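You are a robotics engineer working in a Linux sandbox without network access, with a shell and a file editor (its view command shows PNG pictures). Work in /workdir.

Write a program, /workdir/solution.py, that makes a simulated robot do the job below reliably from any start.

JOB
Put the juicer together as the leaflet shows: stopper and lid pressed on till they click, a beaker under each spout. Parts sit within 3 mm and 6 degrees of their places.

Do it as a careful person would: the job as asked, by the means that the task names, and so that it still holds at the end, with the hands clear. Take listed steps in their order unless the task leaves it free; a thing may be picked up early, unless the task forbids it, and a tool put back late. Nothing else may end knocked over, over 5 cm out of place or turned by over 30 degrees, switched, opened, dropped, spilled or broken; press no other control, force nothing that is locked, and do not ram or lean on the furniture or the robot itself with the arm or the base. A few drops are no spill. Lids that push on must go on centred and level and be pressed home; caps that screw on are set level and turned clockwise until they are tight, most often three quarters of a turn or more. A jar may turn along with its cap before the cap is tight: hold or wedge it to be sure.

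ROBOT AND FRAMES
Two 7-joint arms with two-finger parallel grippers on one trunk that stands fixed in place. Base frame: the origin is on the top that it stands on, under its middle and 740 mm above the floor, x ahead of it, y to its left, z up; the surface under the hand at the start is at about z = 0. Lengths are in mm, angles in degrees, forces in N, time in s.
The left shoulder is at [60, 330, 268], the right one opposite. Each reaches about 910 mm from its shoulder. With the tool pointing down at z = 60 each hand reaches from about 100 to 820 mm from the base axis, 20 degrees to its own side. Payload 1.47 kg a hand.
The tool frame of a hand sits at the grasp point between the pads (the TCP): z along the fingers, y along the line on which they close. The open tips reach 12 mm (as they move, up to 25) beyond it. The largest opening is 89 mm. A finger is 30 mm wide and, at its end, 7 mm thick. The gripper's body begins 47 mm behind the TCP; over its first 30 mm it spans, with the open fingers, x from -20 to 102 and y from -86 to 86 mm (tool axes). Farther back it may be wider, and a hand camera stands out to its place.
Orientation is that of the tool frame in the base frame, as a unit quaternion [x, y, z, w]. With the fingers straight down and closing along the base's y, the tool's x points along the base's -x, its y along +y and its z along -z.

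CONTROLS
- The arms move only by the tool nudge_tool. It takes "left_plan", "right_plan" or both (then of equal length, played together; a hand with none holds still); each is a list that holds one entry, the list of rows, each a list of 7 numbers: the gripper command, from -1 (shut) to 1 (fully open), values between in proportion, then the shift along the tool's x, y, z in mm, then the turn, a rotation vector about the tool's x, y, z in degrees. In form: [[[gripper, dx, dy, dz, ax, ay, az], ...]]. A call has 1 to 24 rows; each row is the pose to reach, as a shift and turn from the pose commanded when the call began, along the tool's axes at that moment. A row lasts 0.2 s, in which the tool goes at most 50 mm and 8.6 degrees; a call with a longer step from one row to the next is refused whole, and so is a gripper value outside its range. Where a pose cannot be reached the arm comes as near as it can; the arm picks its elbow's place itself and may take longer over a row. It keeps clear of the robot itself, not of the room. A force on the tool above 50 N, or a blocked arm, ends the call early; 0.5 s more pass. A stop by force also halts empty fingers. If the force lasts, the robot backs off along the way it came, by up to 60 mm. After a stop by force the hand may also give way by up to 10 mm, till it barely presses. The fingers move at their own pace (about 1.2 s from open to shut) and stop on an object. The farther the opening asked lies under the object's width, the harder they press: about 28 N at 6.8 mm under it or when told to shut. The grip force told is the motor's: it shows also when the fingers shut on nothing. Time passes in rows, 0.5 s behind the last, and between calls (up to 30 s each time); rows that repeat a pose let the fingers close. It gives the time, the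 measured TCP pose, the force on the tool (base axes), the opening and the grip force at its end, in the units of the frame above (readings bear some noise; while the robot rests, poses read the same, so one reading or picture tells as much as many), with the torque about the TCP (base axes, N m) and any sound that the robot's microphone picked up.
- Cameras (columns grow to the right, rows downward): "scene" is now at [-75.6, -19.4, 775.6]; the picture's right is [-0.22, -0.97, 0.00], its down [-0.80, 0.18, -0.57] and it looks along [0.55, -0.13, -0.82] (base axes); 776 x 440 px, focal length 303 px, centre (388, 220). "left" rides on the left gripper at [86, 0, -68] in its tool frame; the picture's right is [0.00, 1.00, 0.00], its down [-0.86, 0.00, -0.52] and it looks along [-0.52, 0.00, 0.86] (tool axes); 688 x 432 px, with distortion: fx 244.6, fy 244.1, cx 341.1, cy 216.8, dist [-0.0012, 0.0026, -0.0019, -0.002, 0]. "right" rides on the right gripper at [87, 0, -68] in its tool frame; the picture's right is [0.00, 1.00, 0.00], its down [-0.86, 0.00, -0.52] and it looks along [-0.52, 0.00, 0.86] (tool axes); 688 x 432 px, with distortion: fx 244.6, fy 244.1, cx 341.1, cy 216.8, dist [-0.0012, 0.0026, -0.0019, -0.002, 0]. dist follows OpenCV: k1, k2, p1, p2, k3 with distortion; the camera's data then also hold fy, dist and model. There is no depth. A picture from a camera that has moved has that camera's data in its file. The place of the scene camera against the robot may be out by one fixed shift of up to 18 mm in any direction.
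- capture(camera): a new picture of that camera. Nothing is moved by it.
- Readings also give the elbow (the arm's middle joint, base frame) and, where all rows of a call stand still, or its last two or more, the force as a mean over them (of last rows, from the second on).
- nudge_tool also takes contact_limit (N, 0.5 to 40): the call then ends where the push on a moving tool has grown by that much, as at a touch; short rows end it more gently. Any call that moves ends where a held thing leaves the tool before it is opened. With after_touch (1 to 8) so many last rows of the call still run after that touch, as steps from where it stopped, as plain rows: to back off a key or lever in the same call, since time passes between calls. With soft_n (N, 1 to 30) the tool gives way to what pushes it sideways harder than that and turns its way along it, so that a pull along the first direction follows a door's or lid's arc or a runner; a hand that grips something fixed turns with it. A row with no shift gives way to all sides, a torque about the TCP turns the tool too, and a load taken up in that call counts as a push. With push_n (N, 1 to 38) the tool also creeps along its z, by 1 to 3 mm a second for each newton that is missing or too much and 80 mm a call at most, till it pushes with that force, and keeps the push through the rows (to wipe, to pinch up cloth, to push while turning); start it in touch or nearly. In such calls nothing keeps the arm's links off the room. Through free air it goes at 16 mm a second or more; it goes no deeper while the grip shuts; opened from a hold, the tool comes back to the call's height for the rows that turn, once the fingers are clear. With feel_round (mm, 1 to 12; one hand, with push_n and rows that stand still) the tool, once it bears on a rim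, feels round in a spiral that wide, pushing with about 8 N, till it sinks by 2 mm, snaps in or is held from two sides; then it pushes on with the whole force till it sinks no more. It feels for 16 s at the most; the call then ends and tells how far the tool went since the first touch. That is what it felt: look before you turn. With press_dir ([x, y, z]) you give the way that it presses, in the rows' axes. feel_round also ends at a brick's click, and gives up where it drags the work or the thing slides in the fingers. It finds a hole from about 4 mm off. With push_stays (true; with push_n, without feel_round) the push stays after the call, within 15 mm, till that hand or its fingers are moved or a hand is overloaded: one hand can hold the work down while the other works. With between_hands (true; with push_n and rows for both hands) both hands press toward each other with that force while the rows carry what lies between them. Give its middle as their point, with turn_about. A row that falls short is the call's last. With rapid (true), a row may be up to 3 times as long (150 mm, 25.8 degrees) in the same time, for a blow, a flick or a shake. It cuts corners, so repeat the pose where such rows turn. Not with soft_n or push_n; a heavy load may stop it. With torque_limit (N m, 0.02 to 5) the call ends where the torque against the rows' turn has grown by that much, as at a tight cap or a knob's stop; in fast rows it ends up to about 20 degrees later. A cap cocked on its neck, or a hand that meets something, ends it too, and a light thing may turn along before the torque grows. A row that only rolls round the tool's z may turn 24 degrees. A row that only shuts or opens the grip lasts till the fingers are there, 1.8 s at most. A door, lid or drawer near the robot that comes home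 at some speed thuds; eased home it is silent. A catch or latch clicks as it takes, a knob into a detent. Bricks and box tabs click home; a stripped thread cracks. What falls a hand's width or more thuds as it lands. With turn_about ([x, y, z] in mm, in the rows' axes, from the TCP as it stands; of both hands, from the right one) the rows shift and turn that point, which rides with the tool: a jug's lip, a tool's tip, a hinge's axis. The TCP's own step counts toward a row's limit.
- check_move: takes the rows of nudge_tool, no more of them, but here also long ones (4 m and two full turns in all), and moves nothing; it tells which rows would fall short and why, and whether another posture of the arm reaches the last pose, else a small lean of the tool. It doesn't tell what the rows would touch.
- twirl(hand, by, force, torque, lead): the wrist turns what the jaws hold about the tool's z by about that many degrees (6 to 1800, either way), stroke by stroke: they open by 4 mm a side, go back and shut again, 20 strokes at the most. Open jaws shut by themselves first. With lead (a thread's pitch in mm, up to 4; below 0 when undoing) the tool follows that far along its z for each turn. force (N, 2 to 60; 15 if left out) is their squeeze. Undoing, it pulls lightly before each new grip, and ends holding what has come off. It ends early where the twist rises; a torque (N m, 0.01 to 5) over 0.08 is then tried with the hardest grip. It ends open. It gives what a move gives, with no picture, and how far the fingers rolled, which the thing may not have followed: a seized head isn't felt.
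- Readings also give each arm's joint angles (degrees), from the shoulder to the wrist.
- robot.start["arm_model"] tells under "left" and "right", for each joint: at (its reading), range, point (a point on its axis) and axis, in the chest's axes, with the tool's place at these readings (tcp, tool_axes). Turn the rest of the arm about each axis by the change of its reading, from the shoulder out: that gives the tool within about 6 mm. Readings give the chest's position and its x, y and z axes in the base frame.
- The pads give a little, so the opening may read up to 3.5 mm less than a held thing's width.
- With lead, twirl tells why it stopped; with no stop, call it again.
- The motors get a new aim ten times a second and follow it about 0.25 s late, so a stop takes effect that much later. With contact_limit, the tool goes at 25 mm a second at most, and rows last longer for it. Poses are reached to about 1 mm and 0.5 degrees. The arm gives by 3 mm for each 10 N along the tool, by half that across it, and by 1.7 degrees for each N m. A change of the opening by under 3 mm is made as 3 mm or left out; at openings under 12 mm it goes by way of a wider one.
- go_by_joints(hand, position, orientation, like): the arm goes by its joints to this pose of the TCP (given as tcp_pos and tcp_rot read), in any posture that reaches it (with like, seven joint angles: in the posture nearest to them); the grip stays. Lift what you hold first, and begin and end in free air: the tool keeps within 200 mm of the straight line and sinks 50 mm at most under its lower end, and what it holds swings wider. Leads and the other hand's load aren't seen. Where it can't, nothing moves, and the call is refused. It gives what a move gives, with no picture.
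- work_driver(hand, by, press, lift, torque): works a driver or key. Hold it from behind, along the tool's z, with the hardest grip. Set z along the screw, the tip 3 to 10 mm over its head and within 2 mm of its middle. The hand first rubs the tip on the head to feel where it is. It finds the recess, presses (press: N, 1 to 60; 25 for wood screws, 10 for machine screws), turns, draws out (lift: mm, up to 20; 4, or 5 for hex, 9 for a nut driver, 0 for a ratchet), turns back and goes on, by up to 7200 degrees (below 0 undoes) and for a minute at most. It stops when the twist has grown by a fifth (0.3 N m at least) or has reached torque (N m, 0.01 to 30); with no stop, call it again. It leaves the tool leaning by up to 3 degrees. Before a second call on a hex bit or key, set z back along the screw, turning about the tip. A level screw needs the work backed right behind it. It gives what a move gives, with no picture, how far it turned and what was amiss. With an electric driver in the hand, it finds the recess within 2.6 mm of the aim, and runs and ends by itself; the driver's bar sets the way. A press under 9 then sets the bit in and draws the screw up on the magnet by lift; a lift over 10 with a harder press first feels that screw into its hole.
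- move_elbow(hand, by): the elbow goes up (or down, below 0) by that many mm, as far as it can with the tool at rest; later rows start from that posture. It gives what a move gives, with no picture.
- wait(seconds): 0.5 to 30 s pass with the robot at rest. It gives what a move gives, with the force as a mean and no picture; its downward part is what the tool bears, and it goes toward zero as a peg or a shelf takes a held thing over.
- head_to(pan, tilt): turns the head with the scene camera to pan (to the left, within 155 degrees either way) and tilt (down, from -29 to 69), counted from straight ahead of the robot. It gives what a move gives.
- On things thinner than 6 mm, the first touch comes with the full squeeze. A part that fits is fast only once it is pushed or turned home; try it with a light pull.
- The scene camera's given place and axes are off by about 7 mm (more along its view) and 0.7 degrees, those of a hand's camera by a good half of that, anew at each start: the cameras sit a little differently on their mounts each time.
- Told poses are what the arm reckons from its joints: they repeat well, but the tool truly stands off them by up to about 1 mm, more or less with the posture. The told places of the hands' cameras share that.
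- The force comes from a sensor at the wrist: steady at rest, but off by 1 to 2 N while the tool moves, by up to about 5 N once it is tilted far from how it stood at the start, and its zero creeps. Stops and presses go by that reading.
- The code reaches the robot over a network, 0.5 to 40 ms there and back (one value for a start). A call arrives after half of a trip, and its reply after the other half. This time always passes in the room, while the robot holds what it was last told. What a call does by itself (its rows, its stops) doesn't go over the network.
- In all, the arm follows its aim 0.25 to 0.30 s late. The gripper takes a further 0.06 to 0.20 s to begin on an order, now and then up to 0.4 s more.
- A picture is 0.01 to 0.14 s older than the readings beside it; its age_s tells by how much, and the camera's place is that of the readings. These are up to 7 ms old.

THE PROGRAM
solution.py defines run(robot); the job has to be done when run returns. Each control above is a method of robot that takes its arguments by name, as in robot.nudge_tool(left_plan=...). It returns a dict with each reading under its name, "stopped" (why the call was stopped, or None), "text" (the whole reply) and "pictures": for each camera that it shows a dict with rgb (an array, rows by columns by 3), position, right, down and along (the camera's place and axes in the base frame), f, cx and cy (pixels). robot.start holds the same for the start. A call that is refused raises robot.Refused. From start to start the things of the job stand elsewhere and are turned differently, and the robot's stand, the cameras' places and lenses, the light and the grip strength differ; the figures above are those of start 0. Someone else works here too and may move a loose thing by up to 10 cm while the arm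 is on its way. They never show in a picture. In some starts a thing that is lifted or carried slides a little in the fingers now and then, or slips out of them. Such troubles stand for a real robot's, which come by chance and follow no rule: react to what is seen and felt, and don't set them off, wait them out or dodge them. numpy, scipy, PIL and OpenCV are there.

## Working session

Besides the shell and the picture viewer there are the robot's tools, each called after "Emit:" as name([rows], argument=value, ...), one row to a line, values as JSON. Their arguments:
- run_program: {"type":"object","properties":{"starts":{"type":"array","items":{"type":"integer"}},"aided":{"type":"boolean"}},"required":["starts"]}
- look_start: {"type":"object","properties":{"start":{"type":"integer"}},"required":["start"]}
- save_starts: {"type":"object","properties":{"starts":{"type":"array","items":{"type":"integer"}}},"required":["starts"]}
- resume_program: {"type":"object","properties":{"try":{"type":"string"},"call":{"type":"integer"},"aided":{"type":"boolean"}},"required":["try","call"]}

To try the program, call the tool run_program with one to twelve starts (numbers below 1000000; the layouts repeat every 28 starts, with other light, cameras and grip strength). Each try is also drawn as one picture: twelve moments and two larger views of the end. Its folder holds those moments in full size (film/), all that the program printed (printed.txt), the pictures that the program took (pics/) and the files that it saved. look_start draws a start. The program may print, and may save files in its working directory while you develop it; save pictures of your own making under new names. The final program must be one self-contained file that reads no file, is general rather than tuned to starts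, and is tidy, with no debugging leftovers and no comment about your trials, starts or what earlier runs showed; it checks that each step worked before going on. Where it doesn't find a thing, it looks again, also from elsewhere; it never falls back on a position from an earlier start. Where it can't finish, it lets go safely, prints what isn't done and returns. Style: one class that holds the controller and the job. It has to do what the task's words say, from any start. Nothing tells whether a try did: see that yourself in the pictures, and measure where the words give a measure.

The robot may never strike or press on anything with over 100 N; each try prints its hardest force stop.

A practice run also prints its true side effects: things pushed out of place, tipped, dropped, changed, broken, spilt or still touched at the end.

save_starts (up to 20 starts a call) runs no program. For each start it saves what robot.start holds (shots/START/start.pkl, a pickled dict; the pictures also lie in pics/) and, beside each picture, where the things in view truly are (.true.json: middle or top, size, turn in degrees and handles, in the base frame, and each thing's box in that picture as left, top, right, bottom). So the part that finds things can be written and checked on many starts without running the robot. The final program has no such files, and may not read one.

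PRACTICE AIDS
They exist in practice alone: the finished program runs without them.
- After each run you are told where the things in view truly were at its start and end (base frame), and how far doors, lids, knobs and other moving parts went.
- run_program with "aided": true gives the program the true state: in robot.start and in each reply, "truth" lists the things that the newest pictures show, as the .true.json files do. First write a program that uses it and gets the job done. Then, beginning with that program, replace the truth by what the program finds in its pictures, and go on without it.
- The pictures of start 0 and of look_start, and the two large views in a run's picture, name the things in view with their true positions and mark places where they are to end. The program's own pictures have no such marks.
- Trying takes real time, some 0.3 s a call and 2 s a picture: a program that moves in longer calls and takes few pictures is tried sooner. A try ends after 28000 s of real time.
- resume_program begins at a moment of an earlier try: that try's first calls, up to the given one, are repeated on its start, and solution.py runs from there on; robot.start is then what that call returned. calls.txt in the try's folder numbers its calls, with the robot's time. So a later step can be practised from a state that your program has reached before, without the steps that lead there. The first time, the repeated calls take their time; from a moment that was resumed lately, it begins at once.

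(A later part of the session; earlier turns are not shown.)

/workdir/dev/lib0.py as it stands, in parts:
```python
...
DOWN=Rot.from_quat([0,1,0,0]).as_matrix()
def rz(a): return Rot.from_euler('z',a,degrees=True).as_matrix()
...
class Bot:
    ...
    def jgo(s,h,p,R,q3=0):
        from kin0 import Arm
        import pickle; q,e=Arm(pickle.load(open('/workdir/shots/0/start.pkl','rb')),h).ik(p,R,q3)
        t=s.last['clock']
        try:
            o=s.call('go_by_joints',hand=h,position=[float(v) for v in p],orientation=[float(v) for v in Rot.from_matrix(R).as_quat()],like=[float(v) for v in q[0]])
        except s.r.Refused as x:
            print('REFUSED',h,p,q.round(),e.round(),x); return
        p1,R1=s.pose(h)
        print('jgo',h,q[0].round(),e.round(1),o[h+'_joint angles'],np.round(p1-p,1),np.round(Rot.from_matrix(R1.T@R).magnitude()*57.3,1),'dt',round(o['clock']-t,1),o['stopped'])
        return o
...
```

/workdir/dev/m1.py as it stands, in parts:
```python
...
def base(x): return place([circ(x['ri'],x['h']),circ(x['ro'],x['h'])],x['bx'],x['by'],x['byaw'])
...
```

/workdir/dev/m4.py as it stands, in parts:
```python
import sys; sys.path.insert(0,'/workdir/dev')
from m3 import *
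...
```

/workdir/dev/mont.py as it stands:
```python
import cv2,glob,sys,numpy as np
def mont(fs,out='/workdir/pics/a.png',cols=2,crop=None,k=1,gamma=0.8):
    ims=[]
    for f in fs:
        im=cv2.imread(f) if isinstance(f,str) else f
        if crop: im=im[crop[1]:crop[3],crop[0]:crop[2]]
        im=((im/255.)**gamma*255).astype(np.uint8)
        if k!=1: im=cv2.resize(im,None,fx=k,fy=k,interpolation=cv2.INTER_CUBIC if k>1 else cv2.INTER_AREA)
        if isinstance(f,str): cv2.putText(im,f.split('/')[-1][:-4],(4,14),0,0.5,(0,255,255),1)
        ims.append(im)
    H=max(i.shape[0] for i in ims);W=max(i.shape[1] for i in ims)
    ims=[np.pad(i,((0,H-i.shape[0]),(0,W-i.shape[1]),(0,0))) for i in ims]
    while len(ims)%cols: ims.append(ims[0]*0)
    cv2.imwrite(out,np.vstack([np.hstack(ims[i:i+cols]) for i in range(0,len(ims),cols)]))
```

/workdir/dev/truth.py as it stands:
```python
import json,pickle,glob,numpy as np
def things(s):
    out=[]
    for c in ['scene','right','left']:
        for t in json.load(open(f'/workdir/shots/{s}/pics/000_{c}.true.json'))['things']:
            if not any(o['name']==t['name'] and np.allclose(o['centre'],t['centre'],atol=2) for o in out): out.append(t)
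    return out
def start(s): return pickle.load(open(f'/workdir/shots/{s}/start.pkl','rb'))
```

```bash
cd /workdir; grep -v '^jgo\|^above\|^right\|^left' runs/008_start0/printed.txt | head -42|cut -c1-150; python - <<'E'
import sys; sys.path.insert(0,'dev')
from mont import *
fs=sorted(glob.glob('runs/008_start0/pics/*.png'))
print([f[-13:-4] for f in fs])
E
```

```text
dict_keys(['stopped', 'text', 'clock', 'left_tcp_pos', 'left_tcp_rot', 'left_contact_force', 'left_ft_torque', 'left_finger_gap', 'left_finger_force',
down t 81.2 [227.7, 27.6, 84.6] F [0.1, 0.0, 0.0] T [0.0, 0.02, 0.0] gap 24.4 0.0 {'stopped': ''}
shut t 82.5 [227.7, 27.6, 84.5] F [0.3, 0.0, -0.2] T [0.01, 0.05, 0.0] gap 6.4 27.2 {'stopped': ''}
lifted t 84.9 [228.1, 27.8, 115.8] F [0.2, 0.1, -0.5] T [-0.03, 0.05, 0.0] gap 6.4 27.3 {'stopped': ''}
over t 90.6 [477.8, -156.4, 270.6] F [0.2, 0.2, -0.3] T [-0.04, 0.05, 0.0] gap 6.4 27.5 {'stopped': ''}
touch t 94.2 [477.9, -157.0, 207.5] F [0.2, -0.4, 0.7] T [0.03, 0.03, -0.01] gap 6.4 27.5 {'stopped': 'stopped in row 15 (right hand): the force on th
open t 95.4 [477.9, -156.8, 207.4] F [0.2, -0.1, 0.1] T [0.02, 0.04, 0.0] gap 16.0 0.0 {'stopped': ''}
down t 104.7 [411.8, 20.6, 98.4] F [0.2, 0.1, 0.1] T [-0.02, 0.02, -0.01] gap 24.0 0.0 {'stopped': ''}
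shut t 106.1 [411.4, 20.3, 97.4] F [0.4, -0.3, 0.2] T [0.01, 0.02, -0.01] gap 6.0 27.6 {'stopped': ''}
lifted t 108.5 [411.9, 20.1, 127.7] F [0.2, -0.1, -0.8] T [0.01, 0.07, 0.0] gap 6.0 27.1 {'stopped': ''}
over t 113.8 [484.1, -156.3, 297.7] F [0.2, 0.1, -0.7] T [-0.02, 0.08, 0.0] gap 6.0 27.5 {'stopped': ''}
touch t 117.9 [484.2, -155.1, 220.6] F [-0.1, 0.0, 0.5] T [-0.01, 0.04, 0.01] gap 6.0 27.0 {'stopped': 'stopped in row 18 (right hand): the force on t
open t 118.9 [484.1, -155.1, 220.5] F [0.3, 0.1, -0.1] T [-0.02, 0.04, 0.01] gap 16.0 0.0 {'stopped': ''}
down t 133.0 [265.5, 277.7, 103.1] F [0.3, 0.0, 0.8] T [0.0, 0.04, 0.01] gap 39.6 0.1 {'stopped': ''}
shut t 134.3 [265.1, 277.8, 102.8] F [0.3, 0.3, 0.7] T [-0.04, 0.03, 0.01] gap 18.0 28.5 {'stopped': ''}
lifted t 136.7 [264.9, 277.9, 133.3] F [0.2, -0.2, -1.7] T [0.03, 0.02, 0.0] gap 18.0 27.8 {'stopped': ''}
set t 145.1 [300.1, 59.4, 102.9] F [-0.1, 0.0, -1.0] T [0.01, -0.01, 0.01] gap 18.0 28.0 {'stopped': 'stopped in row 22 (left hand): the force on the 
open t 146.2 [300.0, 59.5, 102.9] F [0.0, -0.2, 1.1] T [0.03, 0.0, 0.01] gap 40.4 0.1 {'stopped': ''}
down t 155.5 [418.9, 175.7, 84.2] F [-0.1, -0.4, 0.2] T [0.06, -0.01, 0.02] gap 75.2 0.1 {'stopped': ''}
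shut t 157.4 [418.9, 175.9, 84.1] F [0.0, -0.2, 0.4] T [0.01, 0.01, 0.02] gap 48.8 27.5 {'stopped': ''}
lifted t 159.6 [419.3, 175.9, 113.8] F [-0.3, -0.1, -0.4] T [0.02, -0.05, 0.01] gap 48.8 26.7 {'stopped': ''}
set t 168.8 [300.3, -50.2, 84.1] F [-0.1, -0.2, 1.4] T [0.03, 0.0, 0.0] gap 48.8 27.0 {'stopped': 'stopped in row 24 (left hand): the force on the too
open t 169.9 [300.3, -50.2, 84.0] F [0.2, -0.2, 0.9] T [0.03, 0.02, 0.0] gap 69.6 0.1 {'stopped': ''}
down t 185.7 [301.3, 60.2, 103.7] F [0.2, -0.1, 0.2] T [0.01, 0.04, 0.0] gap 40.0 0.1 {'stopped': ''}
shut t 187.0 [301.2, 60.1, 103.5] F [0.2, -0.1, 0.4] T [-0.01, 0.04, 0.01] gap 18.0 27.7 {'stopped': ''}
lifted t 189.2 [299.6, 59.2, 133.3] F [0.1, 0.0, -2.0] T [0.0, 0.03, 0.0] gap 18.0 28.0 {'stopped': ''}
over t 194.8 [528.1, -142.6, 317.7] F [0.2, -0.1, -1.9] T [0.02, 0.03, 0.0] gap 18.0 27.8 {'stopped': ''}
touch t 199.5 [528.3, -142.8, 226.4] F [0.0, 0.1, -1.8] T [-0.01, 0.01, 0.01] gap 18.0 28.0 {'stopped': 'stopped in row 20 (right hand): the force on 
open t 200.7 [528.3, -142.8, 226.5] F [0.1, 0.1, 0.2] T [-0.01, 0.01, 0.01] gap 32.0 0.0 {'stopped': ''}
down t 209.9 [509.0, -427.4, 107.0] F [0.0, 0.1, 0.4] T [-0.01, 0.0, 0.0] gap 70.4 0.0 {'stopped': ''}
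shut t 211.7 [508.9, -427.6, 106.9] F [0.0, 0.0, 0.2] T [0.08, -0.08, -0.01] gap 48.4 27.4 {'stopped': ''}
lifted t 214.1 [509.6, -427.6, 137.8] F [0.1, 0.0, -2.0] T [0.04, -0.02, 0.0] gap 48.4 27.7 {'stopped': ''}
over t 220.1 [554.1, -150.4, 330.2] F [0.1, 0.0, -1.8] T [0.0, -0.03, 0.0] gap 47.6 25.9 {'stopped': ''}
touch t 222.0 [555.1, -150.0, 309.2] F [0.1, 0.1, -2.4] T [-0.02, -0.02, 0.0] gap 47.6 26.1 {'stopped': 'stopped in row 7 (right hand): the force on t
push t 224.6 [559.4, -152.5, 284.7] F [6.9, -3.5, 19.8] T [-0.21, 0.72, 0.29] gap 51.2 27.6 {'stopped': ''}
.49, 13.5]
chest position: [-0.2, 0.0, 268.0]
chest axes: [[1.0, 0.0, 0.0003], [0.0, 1.0, -0.0001], [-0.0003, 0.0001, 1.0]]
head pan, tilt: [-12.9, 55.3]
open t 226.9 [559.7, -153.3, 283.0] F [0.1, -0.1, 0.0] T [0.01, 0.03, 0.0] gap 65.6 0.0 {'stopped': ''}
down t 236.8 [299.8, -50.4, 83.5] F [0.1, 0.0, 0.1] T [0.0, 0.02, 0.0] gap 74.4 0.0 {'stopped': ''}
shut t 238.7 [299.7, -50.4, 83.7] F [0.1, 0.0, 0.4] T [0.01, 0.02, 0.0] gap 49.2 26.6 {'stopped': ''}
['085_right', '090_right', '092_right', '097_right', '107_right', '112_right', '114_right', '119_right', '/130_left', '/138_left', '/147_left', '/156_left', '166_right', '171_right', '173_right', '177_right', '186_right', '191_right', '193_right', '198_right', '207_right', '212_right', '214_right', '218_right', '219_scene']
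```

```bash
cd /workdir; python - <<'E'
import sys; sys.path.insert(0,'dev')
from mont import *
fs=[glob.glob(f'runs/008_start0/pics/{n}_*.png')[0] for n in ('090','112','119','171','177','186','191','193','198','212','214','218')]
mont(fs,'pics/a.png',4,(100,30,590,400),k=.8)
E
```

```text
(no output)
```

View /workdir/pics/a.png

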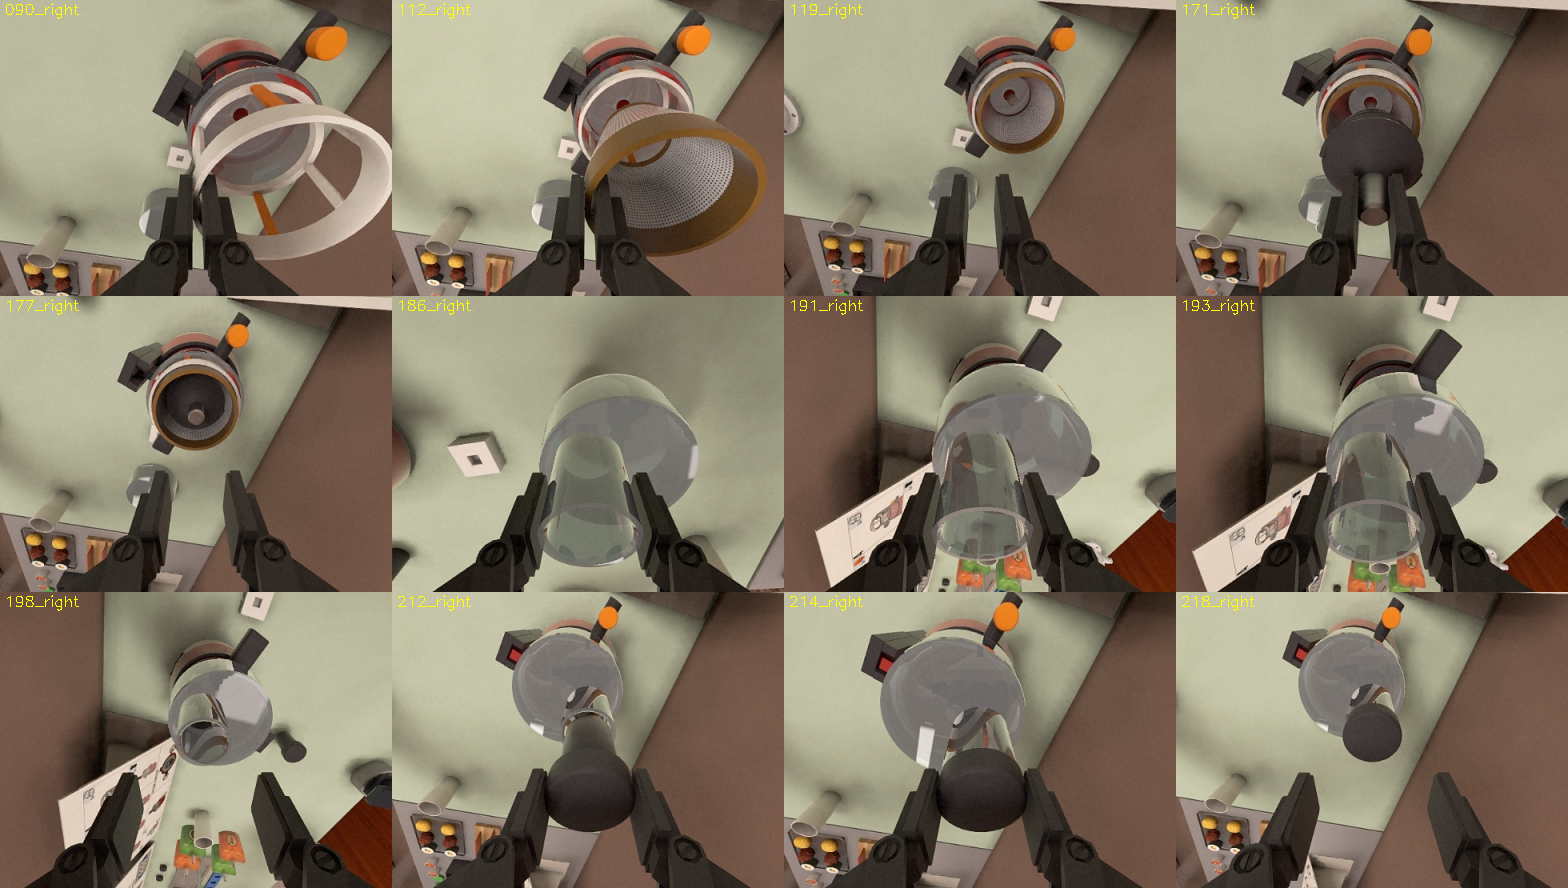

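```bash
cd /workdir
cat > solution.py <<'E'
import sys; sys.path.insert(0,'/workdir/dev')
exec(open('/workdir/dev/lib0.py').read().replace("pickle.load(open('/workdir/shots/0/start.pkl','rb'))","s.r.start").replace("print('jgo'","0 and print('jgo'"))
def run(robot):
    b=Bot(robot); t=time.time()
    b.jgo('left',[225,616,420],rz(150)@DOWN)
    for h,s in (('right',-1),('left',1)):
        V=[(450,90,-90),(450,380,-90),(450,690,-90),(330,720,90),(330,400,90),(330,60,90)]
        for x,y,hd in V:
            b.jgo(h,[x,s*y,400],rz(s*hd)@DOWN); robot.capture(camera=h)
        b.jgo(h,[225,s*616,420],rz(s*150)@DOWN)
    print(time.time()-t)
E
```

```text
(no output)
```

Emit:
run_program(starts=[31,35,36,41,47,55])

```text
start 31: the program ran to its end; ended at 47 s after 27 calls; force stops 0; side effects: none; picture: runs/009_start31/film.png
truly, at the start (base frame, mm): juicer base middle [261.0, -169.0, 99.0], turned 34.0 degrees; juicer bowl middle [130.0, -503.0, 31.0], turned 5.0 degrees; wiper cage middle [305.0, 77.0, 36.0], turned 9.0 degrees; strainer middle [460.0, -171.0, 43.0], turned 91.0 degrees; auger middle [8.0, 132.0, 49.0], turned -118.0 degrees; pusher middle [128.0, -4.0, 39.0], turned 6.0 degrees; beaker middle [364.0, 191.0, 50.0], turned -5.0 degrees; beaker middle [411.0, -638.0, 50.0], turned 39.0 degrees; spout stopper middle [369.0, -330.0, 13.0], turned -60.0 degrees; juicer lid middle [568.0, -419.0, 58.0], turned -136.0 degrees; stopper holder middle [433.0, -340.0, 8.0], turned -90.0 degrees; leaflet middle [602.0, 120.0, 133.0], turned -90.0 degrees; empty kale pouch middle [378.0, 320.0, 60.0], turned 0.0 degrees; empty carrot pouch middle [243.0, 320.0, 60.0], turned 0.0 degrees; empty carrot pouch middle [378.0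, 405.0, 60.0], turned 0.0 degrees
truly, at the end (base frame, mm): juicer base middle [261.0, -169.0, 99.0], turned 34.0 degrees; juicer bowl middle [130.0, -503.0, 31.0], turned 5.0 degrees; wiper cage middle [305.0, 77.0, 36.0], turned 9.0 degrees; strainer middle [460.0, -171.0, 43.0], turned 91.0 degrees; auger middle [8.0, 132.0, 49.0], turned -118.0 degrees; pusher middle [128.0, -4.0, 39.0], turned 6.0 degrees; beaker middle [364.0, 191.0, 50.0], turned -5.0 degrees; beaker middle [411.0, -638.0, 50.0], turned 39.0 degrees; spout stopper middle [369.0, -330.0, 13.0], turned -60.0 degrees; juicer lid middle [568.0, -419.0, 58.0], turned -136.0 degrees; filling stand middle [307.0, 645.0, 71.0], turned -90.0 degrees; blue bridge middle [190.0, 645.0, 5.0], turned -90.0 degrees; empty kale pouch middle [243.0, 405.0, 60.0], turned 0.0 degrees
64.38608956336975

start 35: the program ran to its end; ended at 41 s after 27 calls; force stops 0; side effects: none; picture: runs/009_start35/film.png
truly, at the start (base frame, mm): juicer base middle [195.0, -492.0, 99.0], turned 126.0 degrees; juicer bowl middle [209.0, -785.0, 31.0], turned 120.0 degrees; wiper cage middle [252.0, -293.0, 36.0], turned 162.0 degrees; strainer middle [417.0, -345.0, 43.0], turned 143.0 degrees; auger middle [187.0, -104.0, 49.0], turned -75.0 degrees; pusher middle [375.0, -106.0, 39.0], turned -13.0 degrees; beaker middle [477.0, -146.0, 50.0], turned -162.0 degrees; beaker middle [301.0, -1025.0, 50.0], turned 89.0 degrees; spout stopper middle [452.0, -518.0, 13.0], turned -142.0 degrees; juicer lid middle [467.0, -835.0, 58.0], turned -112.0 degrees; empty carrot pouch middle [293.0, -30.0, 60.0], turned 0.0 degrees; empty kale pouch middle [293.0, 55.0, 60.0], turned 0.0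 degrees; empty kale pouch middle [428.0, -30.0, 60.0], turned 0.0 degrees; empty carrot pouch middle [428.0, 55.0, 60.0], turned 0.0 degrees
truly, at the end (base frame, mm): juicer base middle [195.0, -492.0, 99.0], turned 126.0 degrees; juicer bowl middle [209.0, -785.0, 31.0], turned 120.0 degrees; wiper cage middle [252.0, -293.0, 36.0], turned 162.0 degrees; strainer middle [417.0, -345.0, 43.0], turned 143.0 degrees; auger middle [187.0, -104.0, 49.0], turned -75.0 degrees; pusher middle [375.0, -106.0, 39.0], turned -13.0 degrees; beaker middle [477.0, -146.0, 50.0], turned -162.0 degrees; beaker middle [301.0, -1025.0, 50.0], turned 89.0 degrees; spout stopper middle [452.0, -518.0, 13.0], turned -142.0 degrees; juicer lid middle [467.0, -835.0, 58.0], turned -112.0 degrees
56.97308707237244

start 36: the program ran to its end; ended at 47 s after 27 calls; force stops 0; side effects: none; picture: runs/009_start36/film.png
truly, at the start (base frame, mm): juicer base middle [245.0, 143.0, 99.0], turned -29.0 degrees; juicer bowl middle [277.0, -90.0, 31.0], turned -9.0 degrees; wiper cage middle [241.0, 324.0, 36.0], turned -95.0 degrees; strainer middle [461.0, 335.0, 43.0], turned 78.0 degrees; auger middle [302.0, 465.0, 49.0], turned -20.0 degrees; pusher middle [141.0, 429.0, 39.0], turned -83.0 degrees; beaker middle [436.0, 468.0, 50.0], turned -117.0 degrees; beaker middle [283.0, -283.0, 50.0], turned -67.0 degrees; spout stopper middle [444.0, -393.0, 13.0], turned 59.0 degrees; juicer lid middle [511.0, -230.0, 58.0], turned -42.0 degrees; empty kale pouch middle [293.0, 655.0, 60.0], turned 0.0 degrees; empty carrot pouch middle [293.0, 570.0, 60.0], turned 0.0 degrees; blue bridge middle [240.0, 895.0, 5.0], turned -90.0 degrees; empty carrot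 pouch middle [428.0, 655.0, 60.0], turned 0.0 degrees; stopper holder middle [483.0, -90.0, 8.0], turned -90.0 degrees; empty kale pouch middle [428.0, 570.0, 60.0], turned 0.0 degrees
truly, at the end (base frame, mm): juicer base middle [245.0, 143.0, 99.0], turned -29.0 degrees; juicer bowl middle [277.0, -90.0, 31.0], turned -9.0 degrees; wiper cage middle [241.0, 324.0, 36.0], turned -95.0 degrees; strainer middle [461.0, 335.0, 43.0], turned 78.0 degrees; auger middle [302.0, 465.0, 49.0], turned -20.0 degrees; pusher middle [141.0, 429.0, 39.0], turned -83.0 degrees; beaker middle [436.0, 468.0, 50.0], turned -117.0 degrees; beaker middle [283.0, -283.0, 50.0], turned -67.0 degrees; spout stopper middle [444.0, -393.0, 13.0], turned 59.0 degrees; juicer lid middle [511.0, -230.0, 58.0], turned -42.0 degrees; empty kale pouch middle [293.0, 655.0, 60.0], turned 0.0 degrees; empty carrot pouch middle [293.0, 570.0, 60.0], turned 0.0 degrees; chicken bite middle [223.0, -661.0, 20.0], turned -90.0 degrees; small croquette middle [223.0, -592.0, 17.0], turned -90.0 degrees; short divider middle [329.0, -660.0, 27.0], turned -90.0 degrees; chicken bite middle [143.0, -661.0, 20.0], turned -90.0 degrees
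63.61883616447449

start 41: the program ran to its end; ended at 42 s after 27 calls; force stops 0; side effects: none; picture: runs/009_start41/film.png
truly, at the start (base frame, mm): juicer base middle [395.0, -135.0, 99.0], turned 89.0 degrees; juicer bowl middle [119.0, -513.0, 31.0], turned -38.0 degrees; wiper cage middle [122.0, 22.0, 36.0], turned 78.0 degrees; strainer middle [321.0, 29.0, 43.0], turned 82.0 degrees; auger middle [295.0, 158.0, 49.0], turned -93.0 degrees; pusher middle [74.0, 218.0, 39.0], turned 81.0 degrees; beaker middle [391.0, 176.0, 50.0], turned -170.0 degrees; beaker middle [495.0, -614.0, 50.0], turned -7.0 degrees; spout stopper middle [291.0, -257.0, 13.0], turned 137.0 degrees; juicer lid middle [459.0, -481.0, 58.0], turned -77.0 degrees; leaflet middle [560.0, 203.0, 133.0], turned -89.0 degrees; stopper holder middle [433.0, -340.0, 8.0], turned -90.0 degrees; empty kale pouch middle [378.0, 320.0, 60.0], turned 0.0 degrees; empty carrot pouch middle [243.0, 320.0, 60.0], turned 0.0 degrees; empty carrot pouch middle [378.0, 405.0, 60.0], turned 0.0 degrees
truly, at the end (base frame, mm): juicer base middle [395.0, -135.0, 99.0], turned 89.0 degrees; juicer bowl middle [119.0, -513.0, 31.0], turned -38.0 degrees; wiper cage middle [122.0, 22.0, 36.0], turned 78.0 degrees; strainer middle [321.0, 29.0, 43.0], turned 82.0 degrees; auger middle [295.0, 158.0, 49.0], turned -93.0 degrees; pusher middle [74.0, 218.0, 39.0], turned 81.0 degrees; beaker middle [391.0, 176.0, 50.0], turned -170.0 degrees; beaker middle [495.0, -614.0, 50.0], turned -7.0 degrees; spout stopper middle [291.0, -257.0, 13.0], turned 137.0 degrees; juicer lid middle [459.0, -481.0, 58.0], turned -77.0 degrees; filling stand middle [307.0, 645.0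, 71.0], turned -90.0 degrees; blue bridge middle [190.0, 645.0, 5.0], turned -90.0 degrees; empty kale pouch middle [243.0, 405.0, 60.0], turned 0.0 degrees
56.86309051513672

start 47: the program ran to its end; ended at 45 s after 27 calls; force stops 0; side effects: none; picture: runs/009_start47/film.png
truly, at the start (base frame, mm): juicer base middle [321.0, -116.0, 99.0], turned -24.0 degrees; juicer bowl middle [236.0, -414.0, 31.0], turned 84.0 degrees; wiper cage middle [248.0, 83.0, 36.0], turned -173.0 degrees; strainer middle [480.0, 87.0, 43.0], turned 170.0 degrees; auger middle [186.0, 216.0, 49.0], turned 172.0 degrees; pusher middle [282.0, 284.0, 39.0], turned 90.0 degrees; beaker middle [375.0, 136.0, 50.0], turned -77.0 degrees; beaker middle [485.0, -633.0, 50.0], turned -82.0 degrees; spout stopper middle [532.0, -200.0, 13.0], turned 130.0 degrees; juicer lid middle [455.0, -453.0, 58.0], turned -58.0 degrees; stopper holder middle [483.0, -290.0, 8.0], turned -90.0 degrees; leaflet middle [649.0, 177.0, 133.0], turned -90.0 degrees; empty kale pouch middle [428.0, 370.0, 60.0], turned 0.0 degrees; empty carrot pouch middle [293.0, 370.0, 60.0], turned 0.0 degrees; empty carrot pouch middle [428.0, 455.0, 60.0], turned 0.0 degrees
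truly, at the end (base frame, mm): juicer base middle [321.0, -116.0, 99.0], turned -24.0 degrees; juicer bowl middle [236.0, -414.0, 31.0], turned 84.0 degrees; wiper cage middle [248.0, 83.0, 36.0], turned -173.0 degrees; strainer middle [480.0, 87.0, 43.0], turned 170.0 degrees; auger middle [186.0, 216.0, 49.0], turned 172.0 degrees; pusher middle [282.0, 284.0, 39.0], turned 90.0 degrees; beaker middle [375.0, 136.0, 50.0], turned -77.0 degrees; beaker middle [485.0, -633.0, 50.0], turned -82.0 degrees; spout stopper middle [532.0, -200.0, 13.0], turned 130.0 degrees; juicer lid middle [455.0, -453.0, 58.0], turned -58.0 degrees; empty kale pouch middle [293.0, 455.0, 60.0], turned 0.0 degrees; blue bridge middle [240.0, 695.0, 5.0], turned -90.0 degrees; filling stand middle [357.0, 695.0, 71.0], turned -90.0 degrees; small croquette middle [223.0, -792.0, 17.0], turned -90.0 degrees; small croquette middle [143.0, -792.0, 17.0], turned -90.0 degrees
60.886712312698364

start 55: the program ran to its end; ended at 46 s after 27 calls; force stops 0; side effects: none; picture: runs/009_start55/film.png
truly, at the start (base frame, mm): juicer base middle [562.0, -255.0, 99.0], turned -179.0 degrees; juicer bowl middle [259.0, -455.0, 31.0], turned 93.0 degrees; wiper cage middle [211.0, -80.0, 36.0], turned -98.0 degrees; strainer middle [413.0, -63.0, 43.0], turned -12.0 degrees; auger middle [299.0, 163.0, 49.0], turned -56.0 degrees; pusher middle [402.0, 143.0, 39.0], turned -133.0 degrees; beaker middle [492.0, 166.0, 50.0], turned -161.0 degrees; beaker middle [285.0, -636.0, 50.0], turned 155.0 degrees; spout stopper middle [240.0, -244.0, 13.0], turned -11.0 degrees; juicer lid middle [470.0, -534.0, 58.0], turned -16.0 degrees; empty kale pouch middle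 [428.0, 270.0, 60.0], turned 0.0 degrees; empty carrot pouch middle [293.0, 270.0, 60.0], turned 0.0 degrees; stopper holder middle [483.0, -390.0, 8.0], turned -90.0 degrees; leaflet middle [642.0, 100.0, 133.0], turned -90.0 degrees; empty carrot pouch middle [428.0, 355.0, 60.0], turned 0.0 degrees; empty kale pouch middle [293.0, 355.0, 60.0], turned 0.0 degrees
truly, at the end (base frame, mm): juicer base middle [562.0, -255.0, 99.0], turned -179.0 degrees; juicer bowl middle [259.0, -455.0, 31.0], turned 93.0 degrees; wiper cage middle [211.0, -80.0, 36.0], turned -98.0 degrees; strainer middle [413.0, -63.0, 43.0], turned -12.0 degrees; auger middle [299.0, 163.0, 49.0], turned -56.0 degrees; pusher middle [402.0, 143.0, 39.0], turned -133.0 degrees; beaker middle [492.0, 166.0, 50.0], turned -161.0 degrees; beaker middle [285.0, -636.0, 50.0], turned 155.0 degrees; spout stopper middle [240.0, -244.0, 13.0], turned -11.0 degrees; juicer lid middle [470.0, -534.0, 58.0], turned -16.0 degrees; blue bridge middle [240.0, 595.0, 5.0], turned -90.0 degrees; filling stand middle [357.0, 595.0, 71.0], turned -90.0 degrees
58.073145627975464
```

```bash
ls /workdir/runs
```

```text
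002_start1
004_start0
005_start0
006_start0
007_start0
008_start0
009_start31
009_start35
009_start36
009_start41
009_start47
009_start55
```

```bash
cd /workdir; python - <<'E'
import sys; sys.path.insert(0,'dev')
from mont import *
fs=sorted(glob.glob('runs/009_start35/pics/*.png'))[3:]
mont(fs,'pics/a.png',3,k=.75,gamma=1)
E
```

```text
(no output)
```

View /workdir/pics/a.png

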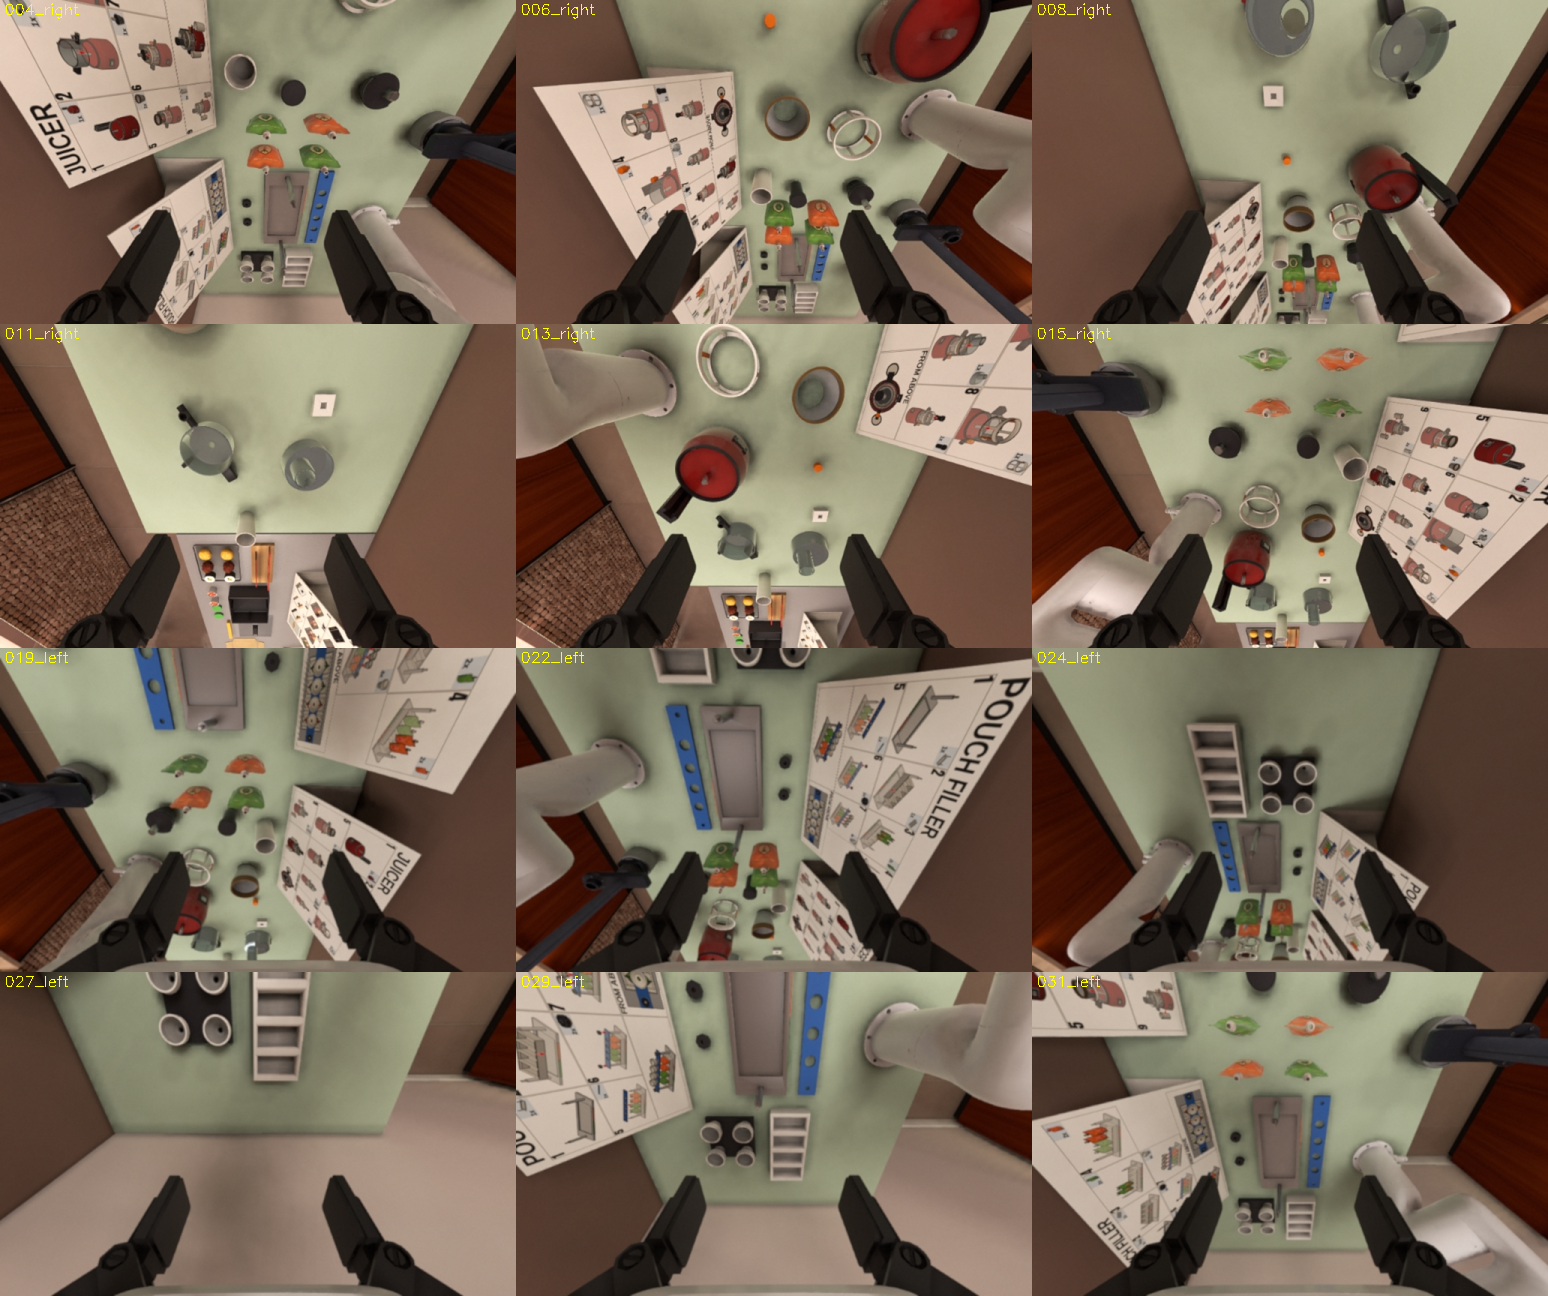

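```bash
cd /workdir; ls; ls dev runs; cat solution.py
```

```text
dev
pics
runs
shots
solution.py
start0
dev:
__pycache__
kin0.py
lib0.py
m1.py
m2.py
m3.py
m4.py
mont.py
truth.py
vis0.py
x5.json

runs:
002_start1
004_start0
005_start0
006_start0
007_start0
008_start0
009_start31
009_start35
009_start36
009_start41
009_start47
009_start55
import sys; sys.path.insert(0,'/workdir/dev')
exec(open('/workdir/dev/lib0.py').read().replace("pickle.load(open('/workdir/shots/0/start.pkl','rb'))","s.r.start").replace("print('jgo'","0 and print('jgo'"))
def run(robot):
    b=Bot(robot); t=time.time()
    b.jgo('left',[225,616,420],rz(150)@DOWN)
    for h,s in (('right',-1),('left',1)):
        V=[(450,90,-90),(450,380,-90),(450,690,-90),(330,720,90),(330,400,90),(330,60,90)]
        for x,y,hd in V:
            b.jgo(h,[x,s*y,400],rz(s*hd)@DOWN); robot.capture(camera=h)
        b.jgo(h,[225,s*616,420],rz(s*150)@DOWN)
    print(time.time()-t)
```

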